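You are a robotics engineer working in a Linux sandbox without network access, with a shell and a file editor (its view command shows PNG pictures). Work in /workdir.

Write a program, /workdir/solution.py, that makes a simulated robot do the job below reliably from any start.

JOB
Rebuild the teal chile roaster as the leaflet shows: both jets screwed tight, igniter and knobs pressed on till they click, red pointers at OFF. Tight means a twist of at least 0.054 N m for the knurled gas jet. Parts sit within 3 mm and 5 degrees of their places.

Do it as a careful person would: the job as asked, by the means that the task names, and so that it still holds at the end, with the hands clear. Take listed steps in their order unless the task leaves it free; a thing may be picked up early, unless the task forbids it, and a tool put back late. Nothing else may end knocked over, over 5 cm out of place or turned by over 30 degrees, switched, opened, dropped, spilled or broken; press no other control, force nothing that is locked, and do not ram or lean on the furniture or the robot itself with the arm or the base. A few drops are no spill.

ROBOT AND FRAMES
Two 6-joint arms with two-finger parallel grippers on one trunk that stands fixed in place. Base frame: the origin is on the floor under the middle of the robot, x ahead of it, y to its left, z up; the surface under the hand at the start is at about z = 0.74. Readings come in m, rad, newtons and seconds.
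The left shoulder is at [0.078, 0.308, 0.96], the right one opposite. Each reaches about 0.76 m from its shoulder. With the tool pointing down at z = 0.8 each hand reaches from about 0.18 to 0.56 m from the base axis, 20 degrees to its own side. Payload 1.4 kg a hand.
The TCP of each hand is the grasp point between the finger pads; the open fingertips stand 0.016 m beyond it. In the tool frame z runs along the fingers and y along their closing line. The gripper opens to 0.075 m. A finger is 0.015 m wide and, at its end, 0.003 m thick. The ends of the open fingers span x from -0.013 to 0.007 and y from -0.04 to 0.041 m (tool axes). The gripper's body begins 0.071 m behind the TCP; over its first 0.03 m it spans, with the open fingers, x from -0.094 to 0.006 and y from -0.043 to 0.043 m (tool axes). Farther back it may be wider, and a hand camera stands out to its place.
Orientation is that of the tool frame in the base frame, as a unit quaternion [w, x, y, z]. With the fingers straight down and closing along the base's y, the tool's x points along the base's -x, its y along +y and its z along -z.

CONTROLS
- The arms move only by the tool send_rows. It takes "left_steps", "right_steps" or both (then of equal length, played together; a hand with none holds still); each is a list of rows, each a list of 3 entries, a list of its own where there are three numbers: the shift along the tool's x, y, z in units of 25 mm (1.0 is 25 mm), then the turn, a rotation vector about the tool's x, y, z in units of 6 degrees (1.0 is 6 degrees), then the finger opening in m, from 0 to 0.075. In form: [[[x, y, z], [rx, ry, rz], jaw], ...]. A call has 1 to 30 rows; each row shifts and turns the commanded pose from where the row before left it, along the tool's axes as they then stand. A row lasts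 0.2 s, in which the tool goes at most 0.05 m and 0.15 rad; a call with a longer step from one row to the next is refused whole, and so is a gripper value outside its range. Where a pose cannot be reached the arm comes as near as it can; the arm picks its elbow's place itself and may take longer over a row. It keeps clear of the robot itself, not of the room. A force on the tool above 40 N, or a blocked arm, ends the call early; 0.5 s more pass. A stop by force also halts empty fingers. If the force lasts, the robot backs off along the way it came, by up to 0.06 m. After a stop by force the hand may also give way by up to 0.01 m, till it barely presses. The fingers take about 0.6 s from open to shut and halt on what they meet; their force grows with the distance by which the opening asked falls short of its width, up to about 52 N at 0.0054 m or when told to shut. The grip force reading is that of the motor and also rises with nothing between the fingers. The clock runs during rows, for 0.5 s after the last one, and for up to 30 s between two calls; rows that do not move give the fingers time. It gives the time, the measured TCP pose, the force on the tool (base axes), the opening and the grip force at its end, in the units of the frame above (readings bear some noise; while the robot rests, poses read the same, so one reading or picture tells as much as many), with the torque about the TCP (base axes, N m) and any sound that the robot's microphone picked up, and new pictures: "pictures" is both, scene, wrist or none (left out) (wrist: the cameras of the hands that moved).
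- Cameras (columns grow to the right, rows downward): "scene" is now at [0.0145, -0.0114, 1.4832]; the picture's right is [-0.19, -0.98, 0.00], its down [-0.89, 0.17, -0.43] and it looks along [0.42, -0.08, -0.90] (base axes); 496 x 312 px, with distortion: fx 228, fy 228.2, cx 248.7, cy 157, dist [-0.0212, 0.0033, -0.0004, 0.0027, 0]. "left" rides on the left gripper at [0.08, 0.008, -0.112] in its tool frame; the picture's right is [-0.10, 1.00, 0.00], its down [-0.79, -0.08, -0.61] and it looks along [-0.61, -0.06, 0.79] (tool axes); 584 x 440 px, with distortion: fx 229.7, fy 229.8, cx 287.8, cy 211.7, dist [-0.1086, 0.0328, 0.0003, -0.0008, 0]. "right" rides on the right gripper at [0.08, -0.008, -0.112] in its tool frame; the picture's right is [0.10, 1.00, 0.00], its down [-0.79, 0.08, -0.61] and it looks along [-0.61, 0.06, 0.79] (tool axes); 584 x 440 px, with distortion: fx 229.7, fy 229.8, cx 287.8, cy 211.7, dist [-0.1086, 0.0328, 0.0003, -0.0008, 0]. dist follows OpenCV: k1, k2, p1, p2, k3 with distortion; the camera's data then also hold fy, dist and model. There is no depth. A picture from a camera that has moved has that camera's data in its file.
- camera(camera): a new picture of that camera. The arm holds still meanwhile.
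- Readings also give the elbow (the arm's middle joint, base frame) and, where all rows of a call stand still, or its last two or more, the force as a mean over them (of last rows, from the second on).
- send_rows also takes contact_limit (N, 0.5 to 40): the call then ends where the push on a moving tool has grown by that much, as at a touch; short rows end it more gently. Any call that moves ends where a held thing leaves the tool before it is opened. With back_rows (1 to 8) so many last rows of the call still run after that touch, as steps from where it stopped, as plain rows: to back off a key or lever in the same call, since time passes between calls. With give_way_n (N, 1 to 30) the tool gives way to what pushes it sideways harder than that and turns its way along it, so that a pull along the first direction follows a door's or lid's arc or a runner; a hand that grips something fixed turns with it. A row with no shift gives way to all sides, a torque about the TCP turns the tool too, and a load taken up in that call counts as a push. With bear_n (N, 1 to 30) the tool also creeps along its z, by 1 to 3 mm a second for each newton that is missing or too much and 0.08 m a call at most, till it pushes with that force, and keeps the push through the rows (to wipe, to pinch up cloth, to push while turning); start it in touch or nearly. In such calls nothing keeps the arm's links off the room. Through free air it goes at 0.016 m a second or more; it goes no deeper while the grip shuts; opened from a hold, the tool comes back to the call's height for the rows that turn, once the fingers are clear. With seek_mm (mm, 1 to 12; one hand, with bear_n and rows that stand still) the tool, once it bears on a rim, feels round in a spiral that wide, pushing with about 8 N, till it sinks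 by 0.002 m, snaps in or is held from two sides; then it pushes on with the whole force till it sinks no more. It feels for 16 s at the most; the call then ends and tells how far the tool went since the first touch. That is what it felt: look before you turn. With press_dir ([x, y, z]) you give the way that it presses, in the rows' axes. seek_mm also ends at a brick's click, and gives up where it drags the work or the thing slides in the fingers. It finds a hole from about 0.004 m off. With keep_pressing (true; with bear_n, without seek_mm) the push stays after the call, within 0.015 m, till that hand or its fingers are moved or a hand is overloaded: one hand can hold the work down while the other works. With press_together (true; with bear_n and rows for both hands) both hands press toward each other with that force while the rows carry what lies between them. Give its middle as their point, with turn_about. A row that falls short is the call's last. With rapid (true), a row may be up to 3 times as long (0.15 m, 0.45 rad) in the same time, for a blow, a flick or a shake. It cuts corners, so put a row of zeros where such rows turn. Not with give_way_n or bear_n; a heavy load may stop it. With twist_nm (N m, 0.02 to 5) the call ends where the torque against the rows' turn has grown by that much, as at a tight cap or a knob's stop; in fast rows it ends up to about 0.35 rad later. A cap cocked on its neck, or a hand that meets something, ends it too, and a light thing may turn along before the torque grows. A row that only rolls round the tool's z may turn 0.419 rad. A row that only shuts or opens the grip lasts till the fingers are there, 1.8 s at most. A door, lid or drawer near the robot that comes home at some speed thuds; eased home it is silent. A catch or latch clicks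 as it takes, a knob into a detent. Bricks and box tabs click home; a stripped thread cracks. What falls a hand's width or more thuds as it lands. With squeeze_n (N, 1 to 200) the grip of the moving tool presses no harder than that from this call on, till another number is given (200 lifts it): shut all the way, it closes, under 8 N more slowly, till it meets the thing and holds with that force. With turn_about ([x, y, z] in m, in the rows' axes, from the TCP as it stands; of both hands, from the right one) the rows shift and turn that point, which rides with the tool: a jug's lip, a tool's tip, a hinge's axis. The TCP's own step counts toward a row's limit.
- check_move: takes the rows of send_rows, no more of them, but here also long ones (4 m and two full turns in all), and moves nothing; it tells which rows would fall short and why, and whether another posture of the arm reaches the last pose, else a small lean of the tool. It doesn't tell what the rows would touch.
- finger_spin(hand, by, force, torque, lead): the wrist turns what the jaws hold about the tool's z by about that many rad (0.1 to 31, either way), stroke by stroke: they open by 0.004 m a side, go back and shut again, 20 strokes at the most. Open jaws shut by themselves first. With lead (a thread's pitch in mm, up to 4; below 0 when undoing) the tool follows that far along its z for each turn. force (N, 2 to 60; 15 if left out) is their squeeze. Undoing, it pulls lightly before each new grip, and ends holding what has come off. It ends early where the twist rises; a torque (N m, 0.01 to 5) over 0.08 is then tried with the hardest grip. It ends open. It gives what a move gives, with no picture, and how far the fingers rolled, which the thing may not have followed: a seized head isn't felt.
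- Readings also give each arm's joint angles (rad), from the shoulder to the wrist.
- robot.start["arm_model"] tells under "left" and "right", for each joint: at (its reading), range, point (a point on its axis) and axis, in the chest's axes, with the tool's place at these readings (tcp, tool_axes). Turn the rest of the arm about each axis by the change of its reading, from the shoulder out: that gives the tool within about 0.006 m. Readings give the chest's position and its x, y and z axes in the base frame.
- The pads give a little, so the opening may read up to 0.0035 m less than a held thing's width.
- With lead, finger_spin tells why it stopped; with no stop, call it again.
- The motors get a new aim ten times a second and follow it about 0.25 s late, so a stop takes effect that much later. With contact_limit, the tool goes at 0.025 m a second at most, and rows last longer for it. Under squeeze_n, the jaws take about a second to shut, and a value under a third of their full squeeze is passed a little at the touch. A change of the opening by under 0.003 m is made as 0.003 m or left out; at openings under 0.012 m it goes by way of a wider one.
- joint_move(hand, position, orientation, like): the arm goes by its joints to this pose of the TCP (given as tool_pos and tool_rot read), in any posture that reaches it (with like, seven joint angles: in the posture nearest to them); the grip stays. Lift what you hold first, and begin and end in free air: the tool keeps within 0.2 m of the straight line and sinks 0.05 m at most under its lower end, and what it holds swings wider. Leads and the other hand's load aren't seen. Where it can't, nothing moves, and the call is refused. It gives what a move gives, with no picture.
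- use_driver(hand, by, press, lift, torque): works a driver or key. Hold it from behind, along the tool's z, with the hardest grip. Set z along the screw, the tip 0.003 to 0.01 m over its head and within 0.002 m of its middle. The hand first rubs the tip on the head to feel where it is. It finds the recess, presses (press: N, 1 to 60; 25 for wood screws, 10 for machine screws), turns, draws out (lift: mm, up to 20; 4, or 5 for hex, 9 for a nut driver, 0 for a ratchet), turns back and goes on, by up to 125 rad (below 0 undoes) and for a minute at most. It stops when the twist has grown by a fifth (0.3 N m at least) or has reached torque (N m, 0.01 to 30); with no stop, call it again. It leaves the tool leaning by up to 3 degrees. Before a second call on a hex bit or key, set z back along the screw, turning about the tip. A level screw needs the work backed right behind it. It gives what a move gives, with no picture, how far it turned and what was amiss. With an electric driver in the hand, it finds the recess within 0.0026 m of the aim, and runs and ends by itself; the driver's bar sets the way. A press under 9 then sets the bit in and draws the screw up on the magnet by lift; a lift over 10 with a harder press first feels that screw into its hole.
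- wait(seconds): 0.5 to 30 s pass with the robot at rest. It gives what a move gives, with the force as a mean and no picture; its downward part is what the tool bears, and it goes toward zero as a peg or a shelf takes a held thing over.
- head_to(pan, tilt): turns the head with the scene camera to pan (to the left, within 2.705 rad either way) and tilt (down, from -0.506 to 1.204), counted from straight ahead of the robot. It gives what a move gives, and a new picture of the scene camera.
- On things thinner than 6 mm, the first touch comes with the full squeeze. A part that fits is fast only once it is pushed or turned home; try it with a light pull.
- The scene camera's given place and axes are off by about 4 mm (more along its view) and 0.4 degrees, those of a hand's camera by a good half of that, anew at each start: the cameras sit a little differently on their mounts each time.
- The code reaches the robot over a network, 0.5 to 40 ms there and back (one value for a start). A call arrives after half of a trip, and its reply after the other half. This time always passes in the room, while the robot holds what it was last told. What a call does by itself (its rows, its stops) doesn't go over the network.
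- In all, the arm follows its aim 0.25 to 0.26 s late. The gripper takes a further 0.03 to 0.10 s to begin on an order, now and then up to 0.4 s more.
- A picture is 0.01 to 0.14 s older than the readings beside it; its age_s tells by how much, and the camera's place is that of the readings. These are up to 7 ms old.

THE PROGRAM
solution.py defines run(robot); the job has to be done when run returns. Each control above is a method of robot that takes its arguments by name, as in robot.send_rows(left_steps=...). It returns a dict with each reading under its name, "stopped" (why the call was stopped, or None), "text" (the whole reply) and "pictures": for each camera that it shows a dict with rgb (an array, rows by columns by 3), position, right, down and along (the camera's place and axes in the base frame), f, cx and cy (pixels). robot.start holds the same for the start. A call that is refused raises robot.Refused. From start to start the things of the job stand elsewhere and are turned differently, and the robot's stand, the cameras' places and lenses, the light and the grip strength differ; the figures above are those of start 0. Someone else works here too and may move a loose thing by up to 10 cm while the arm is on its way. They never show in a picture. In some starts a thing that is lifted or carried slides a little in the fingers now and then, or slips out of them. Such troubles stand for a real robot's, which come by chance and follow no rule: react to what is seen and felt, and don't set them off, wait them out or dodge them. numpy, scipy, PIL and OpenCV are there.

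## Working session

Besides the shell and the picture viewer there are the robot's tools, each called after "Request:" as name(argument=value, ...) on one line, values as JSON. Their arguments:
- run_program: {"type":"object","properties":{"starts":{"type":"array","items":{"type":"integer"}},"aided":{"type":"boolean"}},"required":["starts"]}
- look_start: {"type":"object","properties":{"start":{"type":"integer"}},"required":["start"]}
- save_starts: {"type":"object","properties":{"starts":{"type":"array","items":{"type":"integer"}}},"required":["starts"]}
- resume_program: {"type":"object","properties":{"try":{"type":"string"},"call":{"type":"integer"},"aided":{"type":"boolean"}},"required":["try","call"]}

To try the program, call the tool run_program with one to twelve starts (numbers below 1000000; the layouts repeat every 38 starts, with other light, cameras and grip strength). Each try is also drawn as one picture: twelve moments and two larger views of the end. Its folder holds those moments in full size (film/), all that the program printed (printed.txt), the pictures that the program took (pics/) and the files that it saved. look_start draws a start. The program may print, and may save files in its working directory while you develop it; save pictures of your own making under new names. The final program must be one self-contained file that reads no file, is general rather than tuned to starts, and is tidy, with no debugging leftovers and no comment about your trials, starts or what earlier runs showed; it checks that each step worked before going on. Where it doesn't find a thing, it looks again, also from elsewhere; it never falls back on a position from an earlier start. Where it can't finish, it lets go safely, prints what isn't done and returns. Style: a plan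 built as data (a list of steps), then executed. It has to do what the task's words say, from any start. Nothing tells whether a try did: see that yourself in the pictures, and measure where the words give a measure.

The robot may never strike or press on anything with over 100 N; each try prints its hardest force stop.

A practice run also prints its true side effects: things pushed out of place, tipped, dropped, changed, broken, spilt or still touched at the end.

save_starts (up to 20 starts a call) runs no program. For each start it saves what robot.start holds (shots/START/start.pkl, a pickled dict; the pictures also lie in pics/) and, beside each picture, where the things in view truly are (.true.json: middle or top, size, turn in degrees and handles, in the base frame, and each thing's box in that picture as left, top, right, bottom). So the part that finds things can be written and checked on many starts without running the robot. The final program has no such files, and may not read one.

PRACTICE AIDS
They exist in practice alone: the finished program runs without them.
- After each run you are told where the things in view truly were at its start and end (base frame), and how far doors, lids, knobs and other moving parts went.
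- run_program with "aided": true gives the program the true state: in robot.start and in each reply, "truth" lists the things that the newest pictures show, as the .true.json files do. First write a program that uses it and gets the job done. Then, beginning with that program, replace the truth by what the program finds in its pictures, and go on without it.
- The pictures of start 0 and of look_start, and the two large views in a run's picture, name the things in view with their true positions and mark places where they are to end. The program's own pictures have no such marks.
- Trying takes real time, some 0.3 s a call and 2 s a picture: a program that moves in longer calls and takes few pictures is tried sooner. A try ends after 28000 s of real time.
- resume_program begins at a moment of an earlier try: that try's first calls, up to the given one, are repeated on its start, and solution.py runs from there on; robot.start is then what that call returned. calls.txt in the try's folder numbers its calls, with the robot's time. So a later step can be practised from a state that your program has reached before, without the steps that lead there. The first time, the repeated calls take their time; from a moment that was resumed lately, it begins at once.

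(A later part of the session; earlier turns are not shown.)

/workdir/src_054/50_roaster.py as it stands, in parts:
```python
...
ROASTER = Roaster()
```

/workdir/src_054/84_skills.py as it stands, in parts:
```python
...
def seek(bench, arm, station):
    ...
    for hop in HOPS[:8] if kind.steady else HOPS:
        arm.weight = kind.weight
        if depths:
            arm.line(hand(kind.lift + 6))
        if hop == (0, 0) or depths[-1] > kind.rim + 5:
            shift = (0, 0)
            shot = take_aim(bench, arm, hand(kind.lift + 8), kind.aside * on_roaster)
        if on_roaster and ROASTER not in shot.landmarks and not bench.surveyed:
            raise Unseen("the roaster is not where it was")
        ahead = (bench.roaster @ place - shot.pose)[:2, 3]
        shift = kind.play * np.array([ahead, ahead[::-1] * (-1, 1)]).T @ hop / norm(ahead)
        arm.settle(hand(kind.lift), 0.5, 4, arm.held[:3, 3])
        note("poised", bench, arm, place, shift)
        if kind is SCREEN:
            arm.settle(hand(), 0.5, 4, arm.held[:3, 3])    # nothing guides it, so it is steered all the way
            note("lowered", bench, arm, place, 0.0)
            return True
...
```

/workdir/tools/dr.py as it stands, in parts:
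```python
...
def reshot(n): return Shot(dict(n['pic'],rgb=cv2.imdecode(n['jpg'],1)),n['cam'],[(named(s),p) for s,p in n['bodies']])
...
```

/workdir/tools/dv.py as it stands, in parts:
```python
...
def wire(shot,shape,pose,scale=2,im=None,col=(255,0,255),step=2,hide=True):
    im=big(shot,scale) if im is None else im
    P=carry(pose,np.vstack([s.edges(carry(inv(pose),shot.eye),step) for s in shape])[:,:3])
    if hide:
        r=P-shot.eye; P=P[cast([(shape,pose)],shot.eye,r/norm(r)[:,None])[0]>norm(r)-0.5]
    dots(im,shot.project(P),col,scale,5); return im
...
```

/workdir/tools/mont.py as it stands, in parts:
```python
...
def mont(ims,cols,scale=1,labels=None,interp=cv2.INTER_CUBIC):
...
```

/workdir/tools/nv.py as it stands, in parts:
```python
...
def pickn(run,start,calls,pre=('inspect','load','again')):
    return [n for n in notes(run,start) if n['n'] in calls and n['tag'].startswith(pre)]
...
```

```bash
cd /workdir; cat src/70_arm.py src/20_arm.py; cat tools/nv.py
```

```text
# ------------------------------------------------------------------ an arm

TRAVEL_HEIGHT = 845.0    # nothing of the hand or its load goes lower between two places
EASY_BEND = 0.85         # an elbow that is bent less reads badly and may stall
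TRUNK = (170, 860)       # the hand is kept ahead of this x or above this z
DITHER = np.outer([1, -0.85, 0.7, -0.55, 0.4, -0.25, 0.1, 0], [12, 16, -16, 16, 16, 16]) / 1000


class Arm:
    """Moves one arm between true poses, through its joint angles."""

    def __init__(self, robot, side, calibration):
        self.robot, self.side, self.calibration = robot, side, calibration
        self.sign = np.sign(SHOULDER[side][1])
        self.take(robot.start)
        self.mount = inv(forward(side, self.q)[0]) @ camera_pose(robot.start["pictures"][side])
        self.lens_shift = np.zeros(3)
        self.command = self.q     # the joint angles last asked for
        self.bias = np.zeros(6)   # by how much they lead the readings at rest
        self.jaw = 75.0           # the opening asked for
        self.load = None          # the part in the hand
        self.hold = None          # the grip that holds it
        self.held = np.eye(4)     # its pose in the tool frame
        self.weight = 0.0         # how much of it the arm bears
        self.adrift = False       # whether rows fell short, which leaves the command unknown
        self.clicks = 0
        self.failures = []        # poses of the hand that did not work

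    def take(self, reply):
        read = frame(1000 * np.array(reply[self.side + "_tool_pos"]))
        w, x, y, z = reply[self.side + "_tool_rot"]
        read[:3, :3] = Rotation.from_quat([x, y, z, w]).as_matrix()
        self.reply, self.q = reply, inverse(self.side, read)
        self.width = 1000 * reply[self.side + "_width"]

    @property
    def pose(self):
        return self.calibration.pose(self.side, self.q)

    def heading(self, point):
        return np.degrees(np.arctan2(*(point - SHOULDER[self.side])[1::-1]))

    def angles(self, poses, least_bend=LOW[2]):
        return self.calibration.angles(self.side, poses, least_bend)

    def strain(self, poses):
        """A cost for each pose that grows near the arm's limits and is infinite beyond them."""
        q = self.angles(poses, 0.0)
        margin = np.minimum(q - LOW, HIGH - q).min(-1)
        bend = np.minimum(q[..., 2], inverse(self.side, poses)[..., 2])
        room = (carry(poses, HAND_CORNERS)[..., ::2] - TRUNK).max(-1).min(-1)
        cost = (100 * np.maximum(0, 1.05 - bend) ** 2 + 300 * np.maximum(0, 0.22 - margin) ** 2
                + 0.1 * np.maximum(0, 25 - room) ** 2 + 20 * np.maximum(0, -2.0 - q[..., 1]))
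        return np.where((margin > 0.03) & (bend > LOW[2]) & (room > 5), cost, np.inf)

    def aim(self, pose, force=(0, 0, 0), least_bend=LOW[2]):
        """The joint angles to ask for, for the hand to carry its load at a pose and push so."""
        q = np.clip(self.angles(pose, least_bend), LOW, HIGH)
        lift = np.array([0, 0, self.weight])
        wrench = np.r_[lift + force, np.cross(pose[:3, :3] @ self.held[:3, 3], lift)]
        return q + self.bias + forward(self.side, q)[1].T @ wrench / STIFFNESS

    def overshoot(self, poses, force):
        """The poses that have to be asked for, for the hand to push so at each of these."""
        return np.reshape([self.calibration.pose(self.side, self.aim(pose, force)) for pose in poses], (-1, 4, 4))

    def rows(self, path):
        """The argument of a call with one row for each set of joint angles."""
        poses = np.array([forward(self.side, q)[0] for q in (self.command, *path)])
        steps = inv(poses[:-1]) @ poses[1:]
        turns = Rotation.from_matrix(steps[:, :3, :3]).as_rotvec(degrees=True)
        return {self.side + "_steps": [[shift.tolist(), turn.tolist(), self.jaw / 1000]
                                       for shift, turn in zip(steps[:, :3, 3] / 25, turns / 6)]}

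    def can_follow(self, path):
        """Whether the robot finds a path clear of itself."""
        path = np.array(path)[np.linspace(0, len(path) - 1, 30).round().astype(int)]
        return "fall short" not in self.robot.check_move(**self.rows(path))["text"]

    def play(self, path, **options):
        path = np.clip(path, LOW - 0.03, HIGH + 0.01)
        for piece in np.split(path, range(30, len(path), 30)):
            self.take(self.robot.send_rows(**self.rows(piece), **options))
            self.command = self.q if self.reply["stopped"] else piece[-1]
            self.clicks += any(sound in self.reply["text"] for sound in ("snap", "click"))
            self.adrift |= "out of reach" in self.reply["text"]
            if why := self.reply["stopped"]:
                raise (Blocked if "blocked" in why else Trouble)(f"the {self.side} arm stopped: {why}")
            if "meet the other arm" in self.reply["text"]:
                self.anchor()
                raise Blocked("the arms are in each other's way")
        if self.adrift:
            self.anchor()

    def anchor(self):
        """Command the pose where the hand is."""
        position, orientation, like = (self.reply[f"{self.side}_{name}"]
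                                       for name in ("tool_pos", "tool_rot", "joint angles"))
        self.command = self.q
        with suppress(self.robot.Refused):
            self.take(self.robot.joint_move(hand=self.side, position=position, orientation=orientation, like=like))
            self.adrift = False

    def paced(self, path, pace):
        """Rows through these joint angles at up to so many mm a row, easing in and out."""
        path = np.array([self.command, *path])
        poses = [forward(self.side, q)[0] for q in path]
        steps = np.array([twist(b, a) for a, b in zip(poses, poses[1:])])
        costs = np.max([norm(steps[:, :3]), 320 * norm(steps[:, 3:]),
                        250 * abs(np.diff(path, axis=0)).max(1)], 0) / pace
        marks = np.r_[0, np.cumsum(costs + 1e-6)]
        count = int(np.ceil(marks[-1])) + 2
        speeds = np.minimum(1, np.minimum(np.arange(count), np.arange(count)[::-1]) * 0.4 + 0.3)
        times = np.cumsum(speeds) / speeds.sum() * marks[-1]
        return np.transpose([np.interp(times, marks, joint) for joint in path.T])

    def follow(self, path, pace=40.0):
        self.play(self.paced(path, pace))

    def straight(self, start, end):
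        """Joint angles along a line. Where it rises, the elbow is not stretched further."""
        lower = min(start, end, key=lambda pose: pose[2, 3])
        upright = norm(twist(end, start)[:2]) < 3
        least_bend = min(EASY_BEND, self.angles(lower)[2] - 0.15) if upright else 0
        step = twist(end, start)
        count = int(max(norm(step[:3]) / 15, norm(step[3:]) / 0.06)) + 1
        return [self.aim(nudge(start, step * k / count), least_bend=max(LOW[2], least_bend))
                for k in range(1, count + 1)]

    def line(self, *poses, pace=25.0):
        self.follow([q for ends in zip((self.pose, *poses), poses) for q in self.straight(*ends)], pace)

    def outline(self):
        """Points on the hand and its load, in the tool frame. The load may turn between the pads."""
        load = [carry(pivoted(self.held, angle), self.load.kind.surface) for angle in (-25, 0, 25) if self.load]
        return np.vstack([*hand_points(round(self.width)), *load])

    def way_to(self, pose, relief):
        """A path straight up, across above everything on the way, and straight down to the pose."""
        points, floor = self.outline(), TRAVEL_HEIGHT

        def aloft(T):
            return raised(T, max(0, floor - carry(T, points)[:, 2].min()))

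        def eased(T):
            return self.calibration.pose(self.side, self.angles(aloft(T), EASY_BEND))

        for floor in np.arange(floor, 1000, 12):
            q0, q1 = self.angles(eased(self.pose)), self.angles(eased(pose))
            across = np.array([eased(self.calibration.pose(self.side, q))
                               for q in np.linspace(q0, q1, int(abs(q1 - q0).max() / 0.05) + 2)])
            if relief.clearance(across, points, 22).min() > 20:
                break
        return (self.straight(self.pose, aloft(self.pose)) + [self.aim(T) for T in across]
                + self.straight(aloft(pose), pose))

    def shake(self, q, size=1.0):
        """Ask for these joint angles, and shake the joints' friction off."""
        lead = self.paced([q], 20)[:-1] if abs(q - self.command).max() > 0.025 else []
        self.play([*lead, *q + size * DITHER])

    def settle(self, pose, within=0.6, tries=4, point=(0, 0, 0)):
        """Correct until a point of the hand is in place."""
        for k in range(tries):
            self.shake(self.aim(pose))
            lag = np.clip(self.angles(pose), LOW, HIGH) - self.q
            self.bias = np.clip(self.bias + (0.5 if k else 0.8) * lag, -0.08, 0.08)
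            error = carry(pose, point) - carry(self.pose, point)
            if norm(error[:2]) < within and abs(error[2]) < 2 * within:
                break

    def relax(self):
        """Stop pushing and carrying, so that the arm does not spring when it lets go."""
        self.weight = 0.0
        self.follow([self.q + self.bias], 20)

    def grip(self, opening, **options):
        self.jaw = float(np.clip(opening, 0, 75))
        self.play([self.command], **options)

    def shoot(self, bodies):
        picture = self.robot.camera(camera=self.side)["pictures"][self.side]
        self.q = inverse(self.side, camera_pose(picture) @ inv(self.mount))
        self.calibration.moved_to(self.side, self.q)
        shot = Shot(picture, None)
        self.locate(shot, bodies)
        return shot

    def locate(self, shot, bodies):
        """Give a shot the camera's pose and the bodies in view, as they are known by now."""
        hand = self.pose
        shot.pose = hand @ frame(self.lens_shift) @ self.mount
        shot.bodies = [(hand_shape(round(self.width)), hand), *bodies]

    def spread_at(self, point):
        """The covariance with which the camera tells the pose of a thing at this point."""
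        return self.calibration.spread(self.calibration.sensitivity(self.side, self.q, point))


# -------------------------------------------------------------- kinematics

SHOULDER = {"left": np.array([60.0, 300, 960]), "right": np.array([60.0, -300, 960])}
LINKS = (0.0, 20.0, 264.0, 252.2, 73.9, 0.0)    # along x, before each joint
AXES = np.eye(3)[[2, 1, 1, 1, 2, 0]]
FLANGE = frame((166.4, 0, -44), (0, np.pi / 2, 0))
LOW = np.array([-2.0, -3.0, 0.25, -1.29, -1.5, -2.05])
HIGH = np.array([2.0, 0.45, 2.7, 1.77, 1.5, 2.05])
STIFFNESS = np.array([80e3, 80e3, 80e3, 10e3, 10e3, 10e3])    # N mm / rad


def forward(side, q):
    """Tool pose and Jacobian at the joint angles q."""
    T = frame(SHOULDER[side])
    points, axes = [], []
    for link, axis, angle in zip(LINKS, AXES, q):
        T = T @ frame((link, 0, 0), axis * angle)
        points.append(T[:3, 3])
        axes.append(T[:3, :3] @ axis)
    T = T @ FLANGE
    return T, np.vstack([np.cross(axes, T[:3, 3] - points).T, np.transpose(axes)])


def inverse(side, T, least_bend=0.0):
    """Joint angles for one pose or many.

    A pose that would stretch the elbow beyond least_bend is drawn in toward
    the shoulder at the same height."""
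    x, z = T[..., :3, 0], T[..., :3, 2]
    w = T[..., :3, 3] - FLANGE[0, 3] * z + FLANGE[2, 3] * x - SHOULDER[side]
    swing = np.arctan2(w[..., 1], w[..., 0])
    out = np.stack([np.cos(swing), np.sin(swing), 0 * swing], -1)
    down = np.arctan2(-z[..., 2], (z * out).sum(-1))
    aside = np.arcsin(np.clip(np.cross(out, z)[..., 2], -1, 1))
    k = np.sin(down)[..., None] * out + np.cos(down)[..., None] * [0, 0, 1]
    roll = np.arctan2((x * np.cross(k, z)).sum(-1), -(x * k).sum(-1))
    a, b = LINKS[2:4]
    r = norm(w[..., :2]) - LINKS[1] - LINKS[4] * np.cos(down)
    h = w[..., 2] + LINKS[4] * np.sin(down)
    r = np.minimum(r, np.sqrt(np.maximum(a * a + b * b + 2 * a * b * np.cos(least_bend) - h * h, 1)))
    bend = np.arccos(np.clip((r * r + h * h - a * a - b * b) / (2 * a * b), -1, 1))
    lift = -np.arctan2(h, r) - np.arctan2(b * np.sin(bend), a + b * np.cos(bend))
    return np.stack([swing, lift, bend, down - lift - bend, aside, roll], -1)


def skeleton(side, T):
    """Points along the middle of an arm, from its elbow to its gripper, for one pose or many."""
    q = inverse(side, T)
    swing, slopes = q[..., :1], np.cumsum(q[..., 1:4], -1)
    out, drop = (np.cumsum(LINKS[2:5] * share(slopes), -1) for share in (np.cos, np.sin))
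    joints = np.stack([(LINKS[1] + out) * np.cos(swing), (LINKS[1] + out) * np.sin(swing), -drop], -1)
    joints = np.concatenate([SHOULDER[side] + joints, carry(T, np.array([(-35, 0, -55)]))], -2)
    return np.concatenate(np.linspace(joints[..., :-1, :], joints[..., 1:, :], 5), -2)


"""nv.py run start out n1,n2.. [tagprefix] [half] : crops of fits"""
import sys; sys.path.insert(0,'/workdir/tools')
from dr import *
def model_of(tag): return next((m for m in (*KINDS,*LANDMARKS) if tag.endswith(m.name)),None)
def view(items,out,half=45,scale=5,cols=4,plain=False):
    ims=[];lab=[]
    for n in items:
        m=model_of(n['tag']); s=reshot(n); c=carry(n['pose'],middle(m)) if isinstance(m,Kind) else n['pose'][:3,3]
        if plain: ims.append(crop(big(s,scale),s,c,half,scale)[...,::-1]); lab.append('')
        ims.append(crop(wire(s,m.shape,n['pose'],scale,step=1.5),s,c,half,scale)[...,::-1]); lab.append(f"#{n['n']} {n['tag']}")
    cv2.imwrite('/workdir/v/'+out,mont(ims,cols,1,lab))
def pickn(run,start,calls,pre=('inspect','load','again')):
    return [n for n in notes(run,start) if n['n'] in calls and n['tag'].startswith(pre)]
if __name__=='__main__':
    a=sys.argv; half=int(a[5]) if len(a)>5 else 45
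    view(pickn(int(a[1]),'start'+a[2],list(map(int,a[3].split(','))),tuple(a[4].split(',')) if len(a)>4 else ('inspect','load','again')),'a.png',half,max(1,round(200/half)),plain=len(a)>6)
```

```bash
cd /workdir/tools; python - <<'E'
from nv import *
it=pickn(54,'start6',[484,494],('sight roaster',))+pickn(54,'start25',[459,510],('sight roaster',))
ims=[]
for n in it:
    s=reshot(n); 
    ims.append(wire(s,ROASTER.shape,n['pose'],1.6 if 0 else 2,step=3)[...,::-1])
cv2.imwrite('/workdir/v/a.png',mont(ims,2,0.8,[str(n['n']) for n in it]))
E
cat ../src/40_vision.py ../src/50_roaster.py
```

```text
# ------------------------------------------------------------------ vision

# Colours of solids. Where two meet, the edge is told by the first of them.
RED, BRASS, WHITE, BLACK, METAL, TEAL, WOOD, FINGER, NOTHING = range(9)
TABLE_GREEN = np.array([106, 128, 110], np.float32)


def ramp(x, low, high):
    return np.clip((x - low) / (high - low), 0, 1)


def camera_pose(picture):
    T = frame(1000 * np.array(picture["position"]))
    axes = np.transpose([picture["right"], picture["down"], picture["along"]])
    T[:3, :3] = Rotation.from_matrix(axes).as_matrix()
    return T


class Shot:
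    """A picture, its camera's pose, and the known bodies that may hide things in it."""

    def __init__(self, picture, pose, bodies=()):
        self.rgb, self.pose, self.bodies = picture["rgb"], pose, list(bodies)
        self.focal = np.array([picture["f"], picture.get("fy", picture["f"])])
        self.centre = np.array([picture["cx"], picture["cy"]])
        self.dist = np.array(picture.get("dist", np.zeros(5)), float)
        self.bands, self.likeness = colour_maps(self.rgb)
        self.landmarks = []    # those that were made out in it

    @property
    def eye(self):
        return self.pose[:3, 3]

    def project(self, points):
        Y = (np.asarray(points, float) - self.eye) @ self.pose[:3, :3]
        depth = np.maximum(Y[..., 2], 0.3 * norm(Y))
        x, y = Y[..., 0] / depth, Y[..., 1] / depth
        r2 = x * x + y * y
        k1, k2, p1, p2, k3 = self.dist
        gain = 1 + r2 * (k1 + r2 * (k2 + r2 * k3))
        u = x * gain + 2 * p1 * x * y + p2 * (r2 + 2 * x * x)
        v = y * gain + 2 * p2 * x * y + p1 * (r2 + 2 * y * y)
        return np.stack([u, v], -1) * self.focal + self.centre

    def rays(self, pixels):
        flat = ((np.asarray(pixels, float) - self.centre) / self.focal).reshape(-1, 1, 2)
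        flat = cv2.undistortPoints(flat, np.eye(3), self.dist)[:, 0]
        rays = np.c_[flat, np.ones(len(flat))] @ self.pose[:3, :3].T
        return rays / norm(rays)[:, None]

    def inside(self, pixels, border=3):
        size = np.array(self.rgb.shape[1::-1])
        return ((pixels >= border) & (pixels < size - border)).all(-1)

    def sample(self, image, pixels):
        """Values of an image at a two-dimensional array of pixel positions."""
        return np.concatenate([cv2.remap(image, np.float32(pixels[k:k + 30000]), None, cv2.INTER_LINEAR,
                                         borderMode=cv2.BORDER_REPLICATE)
                               for k in range(0, len(pixels), 30000)])

    def others(self, shape):
        return [body for body in self.bodies if body[0][0] is not shape[0]]

    def sees(self, points, shape, pose=None, slack=1.0):
        """Which points on a shape lie in the picture, unhidden. Given its pose, it hides some itself."""
        bodies = self.others(shape) + ([] if pose is None else [(shape, pose)])
        rays = points - self.eye
        depth, _ = cast(bodies, self.eye, rays / norm(rays)[:, None])
        return self.inside(self.project(points)) & (depth > norm(rays) - slack)

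    @cached_property
    def unhidden(self):
        """An image that is 1 where the hands are out of the way."""
        pixels = np.mgrid[2:self.rgb.shape[1]:4, 2:self.rgb.shape[0]:4].T
        _, colour = cast([body for body in self.bodies if body[0][0].colour == FINGER], self.eye, self.rays(pixels))
        free = cv2.erode(np.float32(colour != FINGER).reshape(pixels.shape[:2]), np.ones((3, 3)))
        return cv2.resize(free, self.rgb.shape[1::-1])

    def blank(self, bodies):
        """Take the colours of known bodies out, so that nothing else is found in them."""
        for shape, pose in bodies:
            for solid in shape:
                rim = cv2.convexHull(np.int32(self.project(carry(pose, solid.points(10))).round()))
                cv2.fillConvexPoly(self.likeness[solid.colour], rim, 0)
                cv2.polylines(self.likeness[solid.colour], [rim], True, 0, 4)

    def likeness_at(self, colour, points):
        """How like a colour a two-dimensional array of points looks, and which are in view."""
        pixels = self.project(points)
        seen = self.sample(self.unhidden, pixels) * self.inside(pixels)
        return self.sample(self.likeness[colour], pixels) * seen, seen


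def colour_maps(rgb):
    """For each colour, a band in which it stands out and each pixel's likeness to it."""
    rgb = cv2.GaussianBlur(rgb.astype(np.float32), (0, 0), 0.7)
    r, g, b = cv2.split(rgb)
    table = rgb[(g > 1.1 * r) & (g < 1.5 * r) & (g > 1.02 * b)]
    r, g, b = cv2.split(rgb * TABLE_GREEN / np.median([*table[::20], *[TABLE_GREEN] * 50], 0))
    level = (r + g + b) / 3 + 12
    red, yellow = (r - g) / level, (r + 0.5 * g - 1.5 * b) / (1.5 * level)
    teal, light, pale = (g + b - 2 * r) / (2 * level), np.log(level / 127), np.log((b + 12) / 122)
    tint = np.hypot(2 * red, yellow)
    bands = {RED: red / 2, BRASS: yellow, WHITE: pale, BLACK: -light, METAL: -tint,
             TEAL: teal, WOOD: red}
    grey = ramp(red, -0.125, -0.07) * ramp(tint, 0.42, 0.28)
    likeness = {RED: ramp(red, 0.3, 0.6), BRASS: ramp(yellow, 0.52, 0.68),
                WHITE: grey * ramp(tint, 0.33, 0.22) * ramp(light, -0.5, -0.1),
                BLACK: grey * ramp(light, -0.3, -0.6),
                METAL: grey * ramp(light, -0.9, -0.5), TEAL: ramp(teal, 0.35, 0.55),
                WOOD: ramp(red, 0.03, 0.12)}
    return np.dstack([bands[colour] for colour in range(FINGER)]), likeness


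def edge_normals(shot, edges):
    """Pixel positions of edge points, and unit vectors toward the edges' left."""
    pixels = shot.project(edges[:, :3])
    along = shot.project(edges[:, :3] + 0.1 * edges[:, 3:6]) - pixels
    along /= norm(along)[:, None] + 1e-12
    return pixels, np.c_[along[:, 1], -along[:, 0]]


def edge_profiles(shot, image, pixels, normals, reach):
    """The image across each edge point, in half pixels, smoothed along the edge."""
    steps = np.arange(-reach - 2, reach + 2.01, 0.5)
    across = pixels[:, None] + steps[:, None] * normals[:, None]
    along = 0.8 * np.c_[-normals[:, 1], normals[:, 0]][:, None]
    return sum(shot.sample(image, across + k * along) for k in (-1, 0, 1)) / 3


def best_peaks(response, reach):
    """Offset in pixels and weight of the best peak near the middle of each row."""
    steps = 0.5 * (np.arange(response.shape[1]) - (response.shape[1] - 1) / 2)
    middle = response[:, 1:-1]
    peaks = (middle >= response[:, :-2]) & (middle > response[:, 2:])
    merit = np.where(peaks, middle * np.exp(-(steps[1:-1] / reach) ** 2), 0)
    rows, best = np.arange(len(response)), merit.argmax(1) + 1
    before, peak, after = (response[rows, best + k] for k in (-1, 0, 1))
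    found = merit.max(1) > 0
    offset = steps[best] + 0.25 * (before - after) / np.minimum(before - 2 * peak + after, -1e-9)
    return np.where(found, offset, 0), np.where(found, ramp(peak, 0, 0.15) ** 2, 0)


@dataclass
class Fit:
    pose: np.ndarray
    score: float           # the share of the model's edges that were found in place
    count: int             # how many of its edge points were in view
    information: np.ndarray


def fit_edges(shot, model, guess, spread, reaches, start=None):
    """Move a model from a guess, or from another start, until its edges lie on the picture's.

    spread is the covariance of the guess, and reaches are the distances in
    pixels over which edges are looked for, round by round. Blur may swell or
    shrink the whole outline a little, which is fitted along with the pose."""
    pose, prior = guess if start is None else start, block_diag(inv(spread), model.swell ** -2)
    for reach in reaches:
        try:
            points, pixels, normals, offset, weight = model.measure(shot, pose, reach)
        except Unseen:
            return Fit(guess, 0.0, 0, 0 * spread)
        shifts = np.stack([((shot.project(points + 0.1 * e) - pixels) * normals).sum(1) / 0.1
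                           for e in np.eye(3)], 1)
        J = np.c_[shifts, np.cross(points - pose[:3, 3], shifts), np.ones(len(points))]
        step, pull = np.zeros(7), prior @ np.r_[twist(pose, guess), 0]
        for k in range(6):
            scale = max(0.6, 0.6 * reach * 0.7 ** k)
            robust = weight / (1 + ((offset - J @ step) / scale) ** 2) ** 2
            information = J.T @ (J * robust[:, None])
            step = np.linalg.solve(information + prior, J.T @ (robust * offset) - pull)
        pose = nudge(pose, step[:6])
    score = weight[abs(offset - J @ step) < 1].sum() / max(20, len(weight))
    information -= np.outer(information[6], information[6]) / (information + prior)[6, 6]
    return Fit(pose, score, len(weight), information[:6, :6])


def spread(shift, height, tilt, turn):
    """Covariance of a pose from its deviations in mm and degrees."""
    return np.diag(np.r_[shift, shift, height, np.radians([tilt, tilt, turn])] ** 2)


def grid(centre, reach, step):
    """Points at height zero, in rows along x and columns along y."""
    xs, ys = (np.arange(-r, r + 1e-6, s) for r, s in np.broadcast(np.broadcast_to(reach, 2), step))
    return np.dstack(np.meshgrid(centre[0] + xs, centre[1] + ys, 0.0, indexing="ij"))


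def best_apart(places, scores, apart, count):
    """Indices of the best scores whose places lie apart from each other."""
    scores, chosen = scores.copy(), []
    while len(chosen) < count and scores.max(initial=-np.inf) > -np.inf:
        chosen.append(scores.argmax())
        scores[norm(places - places[chosen[-1]]) < apart] = -np.inf
    return chosen


# ------------------------------------------------------------- the roaster
# Its frame: origin in the middle of the burner on the top face, x toward the
# back, y to the left of someone who stands at the knobs.

STUDS = [(0.0, 22.3), (0.0, -22.3)]
SOCKET = (-75.1, 0.0)
STEMS = [(-139.8, 56.0), (-139.8, -56.0)]
SLOT_ANGLES = (45, 135, 225, 315)


class Roaster:
    name, level, swell = "roaster", 800.0, 0.001
    body = [box(TEAL, (-175, 110), (-125, 125), (-54, -1)),
            box(METAL, (-99, 104), (-118, 118), (-2, -0.7))]
    fittings = ([Tube(METAL, 45, 0, 6.6, 40.2), Tube(METAL, 9.4, 0, 8.7, pose=at(*SOCKET, 0))]
                + [Tube(BRASS, 5.5, 110, 130, pose=at(0, -70, -29) @ ALONG_X)]
                + [Tube(BRASS, 3, 0, 9, pose=at(*p, 0)) for p in STUDS]
                + [Tube(BRASS, 3, 0, 17, pose=at(*p, 0)) for p in STEMS]
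                + [box(METAL, (86, 117), (-7.5, 7.5), (0, 16.3), at(0, 0, 0, a))
                   for a in SLOT_ANGLES])
    shape = body + fittings

    def __init__(self):
        """Rows of point, tangent, band, order (1 a step, 2 a line) and sign."""
        def oblong(x0, x1, half, z, step):
            return outline(np.array([(x0, -half, z), (x1, -half, z),
                                     (x1, half, z), (x0, half, z)]), step)

        plain, dark, paint = (BLACK, 1, 0), (BLACK, 1, 1), (BLACK, 2, -1)
        marks = [(oblong(-99.2, 104.3, 118.1, -0.7, 6), (TEAL, 1, -1)),
                 (circle((0, 0, 6.6), 45.1, 6), plain), (circle((0, 0, 6.6), 40.2, 5), plain),
                 (circle((*SOCKET, 8.7), 2.8, 2), dark), (circle((*SOCKET, 8.7), 9.4, 4), plain)]
        marks += [(carry_edges(at(0, 0, 0, a), oblong(89.6, 113.7, 3.75, 16.3, 3)), dark)
                  for a in SLOT_ANGLES]
        strokes = [(-2.1, 37.6, 7.1, 37.6), (-2.1, 31, 7.1, 31), (-2.1, 26, 7.1, 26),
                   (2.5, 35.8, 2.5, 32.8), (-0.6, -25.5, 5.2, -25.5), (-0.6, -26.5, -0.6, -30.5),
                   (27.9, 0.6, 34.3, 0.6), (34.3, -0.4, 34.3, -3.9),
                   (27.9, -6.4, 34.3, -6.4), (34.3, -7.4, 34.3, -10.9)]
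        lettering = np.vstack([segment((a, b, 0), (c, d, 0), 2.5) for a, b, c, d in strokes]
                              + [circle((2.3, -35, 0), 2.9, 3), circle((31.1, 7.1, 0), 3.2, 3)])
        for stem in STEMS:
            marks += [(circle((*stem, 0.3), 6.9, 3), (BRASS, 1, 1)),
                      (carry_edges(at(*stem, 0), lettering), paint)]
        self.edges = np.vstack([np.c_[rows, np.tile(kind, (len(rows), 1))] for rows, kind in marks])

    def measure(self, shot, pose, reach):
        edges = carry_edges(pose, self.edges)
        edges = edges[shot.sees(edges[:, :3], self.shape, pose, slack=3)]
        if len(edges) < 10:
            raise Unseen("the roaster is out of view")
        pixels, normals = edge_normals(shot, edges)
        band, order, sign = edges[:, 6].astype(int), edges[:, 7:8], edges[:, 8:9]
        profile = edge_profiles(shot, shot.bands, pixels, normals, reach)
        profile = profile[np.arange(len(edges)), :, band]
        response = np.where(order == 1, profile[:, 5:-1] - profile[:, 1:-5],
                            profile[:, 3:-3] - (profile[:, 6:] + profile[:, :-6]) / 2)
        response = np.where(sign == 0, abs(response), response * sign)
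        return edges[:, :3], pixels, normals, *best_peaks(response, reach)

    def candidates(self, shot, guess, reach, step, turns, count):
        """The poses around a guess at which the teal in the picture fits best."""
        offsets, poses, scores = grid((0, 0), reach, step).reshape(-1, 3), [], []
        for turn in turns:
            pose = guess @ at(0, 0, 0, turn)
            points = carry(pose, grid((-32, 0), (216, 180), 12).reshape(-1, 3))
            points = points[shot.sees(points, self.shape, pose, slack=40)]
            if len(points) == 0:
                raise Unseen("the roaster is out of view")
            rays = (points - shot.eye) / norm(points - shot.eye)[:, None]
            depth, colour = cast([(self.body, pose)], shot.eye, rays)
            points[colour != NOTHING] = (shot.eye + rays * depth[:, None])[colour != NOTHING]
            teal, _ = shot.likeness_at(TEAL, points + offsets[:, None])
            scores.append(teal @ np.where(colour == TEAL, 1.0, -0.7) / max(1, (colour == TEAL).sum()))
            poses += [frame(offset) @ pose for offset in offsets]
        scores, poses = np.concatenate(scores), np.array(poses)
        return poses[best_apart(poses[:, :3, 3], scores, 2 * step, count)]


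ROASTER = Roaster()
```

View /workdir/v/a.png

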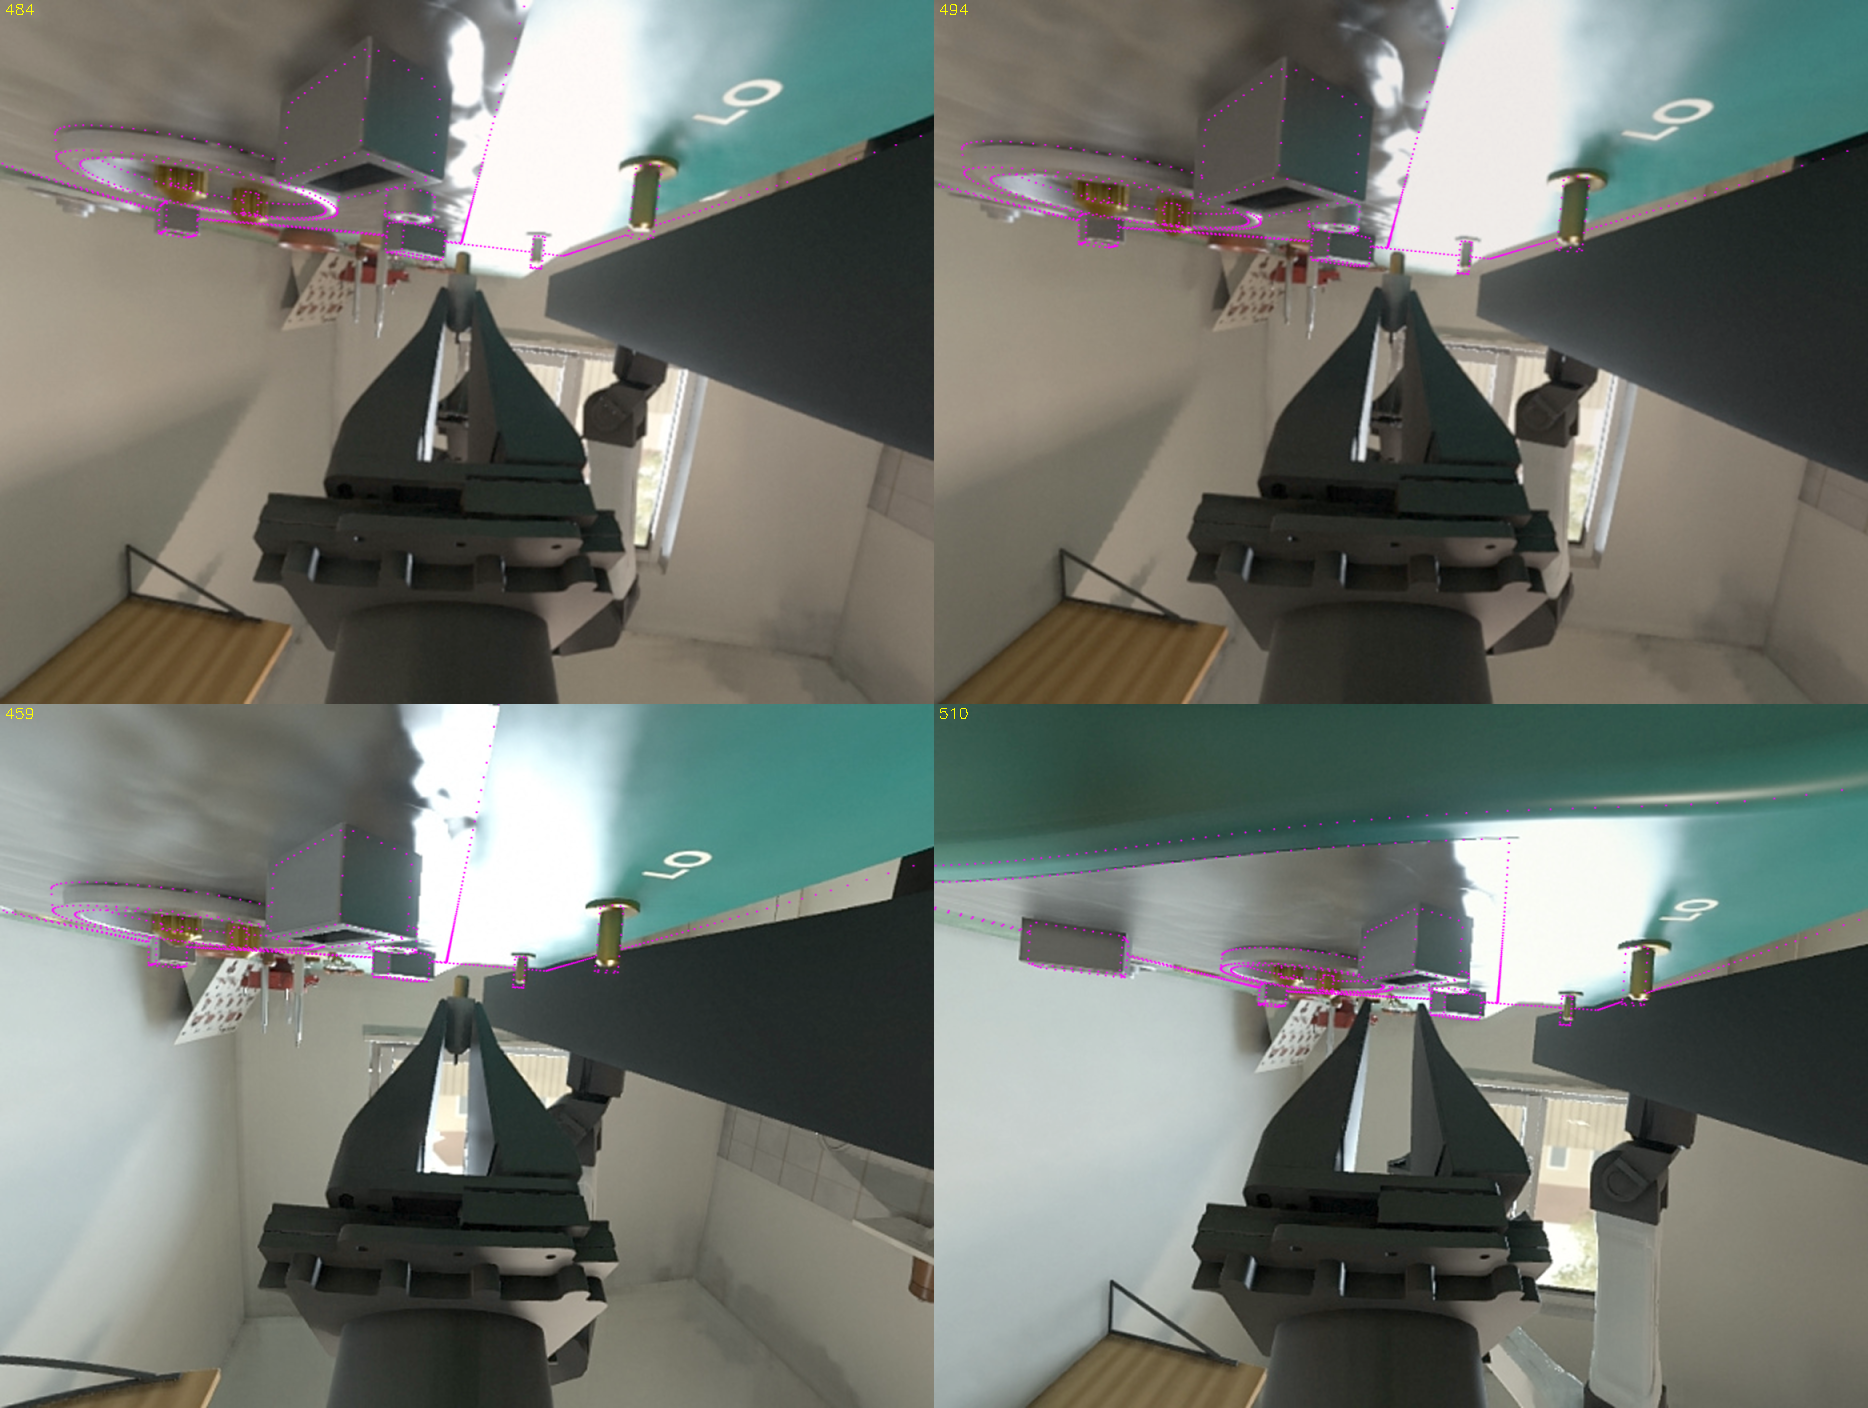

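```bash
cd /workdir; for r in 46 47 48 49 50 51 52 53 54; do python tools/lg.py $r '*' 0 2>/dev/null | grep -E "#####|in the igniter" | paste - - 2>/dev/null | cut -c1-330 | sed -e 's/##### //; s/in the igniter://; s/the roaster is not where it was/RNW/g' | grep -v " R0 l" ; done
```

```text
046_start10	#380 t653  R367 !!#389[something is in the fingers' way] R195 !!#400[something is in the fingers' way] R365 R65 !!#425[the fingers did not close on the part] R388 R104 R51 via l.77 d-1.3 R24 l.32 d-0.5 i.97 i.46 [0.5 -0.8 -0.4] 1.46 -0.21 T[1.4 0.2 0. ] 0 PRESS 20N
046_start11	#373 t629  R363 R2 !!#390[the igniter is not where it was] R4 !!#399[the fingers did not close on the part] R51 via l.58 d-0.0 R24 l.24 !!#439[RNW] l.24 d5.8 d6.2 d-0.8 i.97 i.64 [0.2 -0.6 -0.2] 0.49 0.08 T[1.4 0.2 0. ] 0 PRESS 16N
046_start12	#384 t654  R359 R363 R54 via l.78 d-0.5 R24 l.37 !!#438[RNW] l.37 d6.5 d6.8 d4.9 d6.5 d4.4 d6.5 d-0.2 i.96 i.69 [0.5 -0.2 -0.2] 0.80 0.05 T[1.6 0.9 0. ] 0 PRESS 16N
046_start23	#442 t815  R22 l.85 d-1.7 i.96 i.69 [0.1 0.3 -0.9] 0.36 0.42 T[1.4 -0.8 0. ] 0 PRESS 16N
046_start27	#438 t841  R98 R57 via l.86 d-0.2 R24 l.31 !!#486[RNW] l.34 d4.6 d4.7 d3.1 i.92 i.52 [0.9 -0.8 0.3] 1.85 -0.28 T[1.4 0.2 0. ] 0 PRESS 16N
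046_start29	#362 t616  R56 via l.66 d-0.7 R24 l.34 d6.9 d7.0 d5.5 d7.2 d6.1 d7.1 d-0.2 i.98 i.53 [0.7 -0.7 -0.5] 0.88 -0.38 T[1.1 0.5 0. ] 0 PRESS 16N
046_start32	#465 t879  R1072 !!#468[no finger gets behind the igniter] R395 !!#473[no finger gets behind the igniter] R427 !!#478[no finger gets behind the igniter] R432 !!#483[no finger gets behind the igniter] R395 !!#488[no finger gets behind the igniter] R379 !!#493[no finger gets behind the igniter] !!#
046_start33	#345 t577  R79 via l.83 d-0.7 R24 !!#375[the fingers did not close on the part] R16 l.00 d-0.8 i.96 i.68 [0.1 0.4 -0.6] 0.42 -0.07 T[1.4 -0.1 0. ] 0 PRESS 16N
047_start0	##### 047_start12
047_start27	##### 047_start32
048_start0	##### 048_start12
048_start27	
049_start10	#418 t736  R51 via l.83 d-0.1 R24 l.39 d-0.6 i.71 i.32 [-2.9 1.4 -0.8] 2.92 0.16 i.78 i.88 [-1.2 0.5 -0.7] 1.85 0.17 T[1.4 0.2 0. ] 0 PRESS 20N
049_start11	#402 t695  R363 R2 !!#420[the igniter is not where it was] R4 !!#425[the igniter is not where it was] R10 !!#436[the fingers did not close on the part] L69 !!#446[the igniter is not where it was] R287 R0 !!#476[the fingers did not close on the part] R51 via l.62 d-0.3 R24 l.24 d6.4 d8.2 d0.3 i.95
049_start12	#414 t711  R359 R50 via l.69 d-0.5 R24 l.47 d3.3 i.89 i.75 [1.1 6.1 7.2] 0.97 0.27 i.76 i.82 [1.3 6. 6.6] 0.99 0.32 T[1.7 7. 8. ] 0 !!#485[the igniter does not sit right] L0 l.53 d-0.2 i.90 i.87 [0.5 0. -0.7] 0.41 -0.02 T[0.6 0.8 0. ] 0 PRESS 16N
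049_start24	##### 049_start27
#372 t658  R4 !!#376[the igniter is not where it was] R7 !!#384[the igniter is not where it was] R7 !!#392[the igniter is not where it was] R313 !!#394[the igniter lies where no hand can take it] R6 !!#402[the igniter is not where it was] R6 !!#410[the igniter is not where it was] !!#410[GIVEN UP Trouble('the igni
#385 t665  R1074 R1074 R59 via l.49 d2.1 R24 l.18 d-0.6 i.54 i.26 [-5.1 1.8 -3.1] 3.95 0.09 i.23 i.54 [-3.2 2.5 -2.2] 2.69 0.08 T[-14.8 -25.8 -12. ] 90 !!#470[the igniter does not sit right] L0 !!#476[the igniter is not where it was] L1 !!#485[the fingers did not close on the part] L32 l.70 d0.4 i.69 i.80 [0.4 -0.
#341 t570  R100 R53 via l.86 d-0.8 R24 l.33 d6.0 d5.6 d5.2 d5.7 d5.6 d5.5 d5.7 l.32 d5.9 d5.6 d-1.9 i.95 i.67 [0.4 0.6 -0.5] 0.86 -0.04 T[1.4 -0. 0. ] 0 PRESS 16N	049_start35
050_start11	##### 050_start24
050_start27	##### 050_start3
050_start35	##### 050_start9
051_start100	##### 051_start23
051_start24	##### 051_start27
051_start3	##### 051_start35
051_start48	##### 051_start61
051_start62	##### 051_start65
051_start73	##### 051_start9
052_start10	#376 t626  R198 R63 via l.69 d-0.4 R24 l.29 !!#431[RNW] l.30 d6.8 d7.1 d-0.6 i.69 i.57 [-0.5 -1.2 0.5] 2.12 -0.05 T[1.4 0.2 0. ] 0 PRESS 16N
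052_start11	#400 t669  R368 R51 via l.78 d0.0 R24 l.34 !!#466[RNW] l.49 d1.8 i.50 i.45 [0.1 3.4 -0.4] 1.65 0.29 i.73 i.65 [1. 1.9 -0.1] 7.19 -0.02 WRONG-True[1. 3.4 2. ] 17 PRESS !!#522[the igniter does not click] 16N
052_start23	#358 t597  R28 l.80 d7.0 d7.1 d-0.2 i.94 i.71 [0.5 0.6 -1. ] 0.52 -0.06 T[1.4 -0.2 0. ] 0 PRESS 16N
052_start24	#385 t652  R581 R24 l.34 d6.6 d6.9 d6.3 d7.0 d5.4 d7.0 d4.9 l.40 d5.7 d7.2 d4.9 d7.1 d5.0 d6.2 d-0.2 i.94 i.50 [0.3 -0.9 -0.3] 1.13 -0.08 T[1.2 0.4 0. ] 0 PRESS 20N
052_start27	#409 t714  R72 via l.49 d-0.2 R24 l.03 !!#452[RNW] l.04 d-0.5 i.36 i.30 i.44 i.50 [1.7 -4.2 2. ] 3.98 0.14 T[7.7 -17.8 -8. ] 61 !!#484[the igniter does not sit right] L1 !!#496[the fingers did not close on the part] L49 !!#520[the fingers did not close on the part] L65
052_start32	#483 t865  R97 via l.56 d0.5 R24 l.38 !!#533[RNW] l.43 d6.3 d8.7 d0.8 i.98 i.69 [-0.1 -0.7 -0.1] 1.31 0.09 T[2.2 0.4 0. ] 0 PRESS 20N
053_start1	##### 053_start11
#448 t779  R386 R52 via l.58 d-0.7 R24 l.28 !!#515[RNW] l.33 d7.0 d6.6 d-0.5 i.97 i.53 [0.4 -1. -0.3] 1.51 -0.11 T[1.3 -0.6 0. ] 0 PRESS 16N	053_start14
053_start22	##### 053_start24
053_start27	#519 t942  R67 via #538<send_rows heard: thud> !!#540[the right arm stopped: the held thing left the tool (injected)] R24 l.17 !!#570[RNW] l.22 d6.1 d5.8 d-1.5 i.95 i.42 [0.8 -0.4 0.4] 1.78 -0.29 T[1.4 0.1 0. ] 0 PRESS 16N
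053_start32	#455 t783  R365 R60 via !!#492[the right arm stopped: the held thing left the tool (injected)] R24 l.36 !!#521[RNW] l.34 d10.5 d10.3 d2.6 i.98 i.68 [-0.1 -0.1 0.1] 0.89 -0.01 T[1.1 0.4 0. ] 0 PRESS 20N
053_start33	##### 053_start37
053_start5	#407 t723  R0 #415<send_rows heard: thud> !!#417[the right arm stopped: the held thing left the tool (injected)] R753 R24 l.71 d-2.3 i.98 i.50 [0.1 -0.7 -0.2] 1.07 0.16 T[1.2 -0.5 0. ] 0 PRESS 16N
053_start8	##### 053_start9
054_start13	#486 t910  R32 l.34 d5.4 d5.6 d5.5 d5.6 d5.6 d5.5 d4.1 l.33 d5.0 d5.0 d-0.6 i.96 i.66 [0.5 -0.6 -0.6] 0.46 0.19 T[1.3 -1.5 0. ] 0 PRESS 16N
054_start17	#369 t619  R51 l.35 !!#394[RNW] l.36 d10.1 d10.1 d2.4 i.98 i.55 [0.1 -0.4 -0. ] 1.18 0.21 T[1.2 0.5 0. ] 0 PRESS 16N
054_start20	#402 t787  R64 via l.68 d-0.1 R24 l.44 !!#447[RNW] l.64 d6.2 d6.0 d1.2 i.47 i.25 [-2.2 4.7 -2.2] 5.18 -0.32 i.31 i.54 [-0.7 4.1 -0.9] 4.61 -0.27 T[22.5 -38.5 -12. ] 90 !!#498[the igniter does not sit right] L1 !!#517[the fingers did not close on the part] L1 !!#532[the
054_start25	#414 t705  R55 via l.61 d0.0 R24 l.37 !!#461[RNW] l.39 d3.7 i.37 i.25 i.39 i.49 [-4.1 4.3 2.6] 2.46 0.50 T[22.2 -20.9 -12. ] 90 !!#494[the igniter does not sit right] R24 !!#510[the igniter is not where it was] R24 !!#529[the igniter is not where it was] R24 !!#548[the
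054_start26	#446 t730  R64 !!#465[the fingers did not close on the part] R24 l.45 d-2.9 i.79 i.61 [0.4 -0.7 -0.2] 1.10 -0.03 T[1.4 -1. 0. ] 0 PRESS 16N
054_start31	#400 t682  R76 via l.50 d-0.3 R35 l.48 d4.9 d5.1 d3.1 i.95 i.65 [0.5 -0.3 0. ] 0.51 0.19 T[2.1 -0.6 0. ] 0 PRESS 16N
054_start6	#441 t780  R64 via l.77 d-2.1 R24 l.31 !!#486[RNW] l.35 d8.4 d8.2 d8.2 d8.0 d8.2 d8.0 d8.1 l.33 d8.2 d7.1 d5.7 d8.0 d5.9 !!#593[GIVEN UP Overtime()]
```

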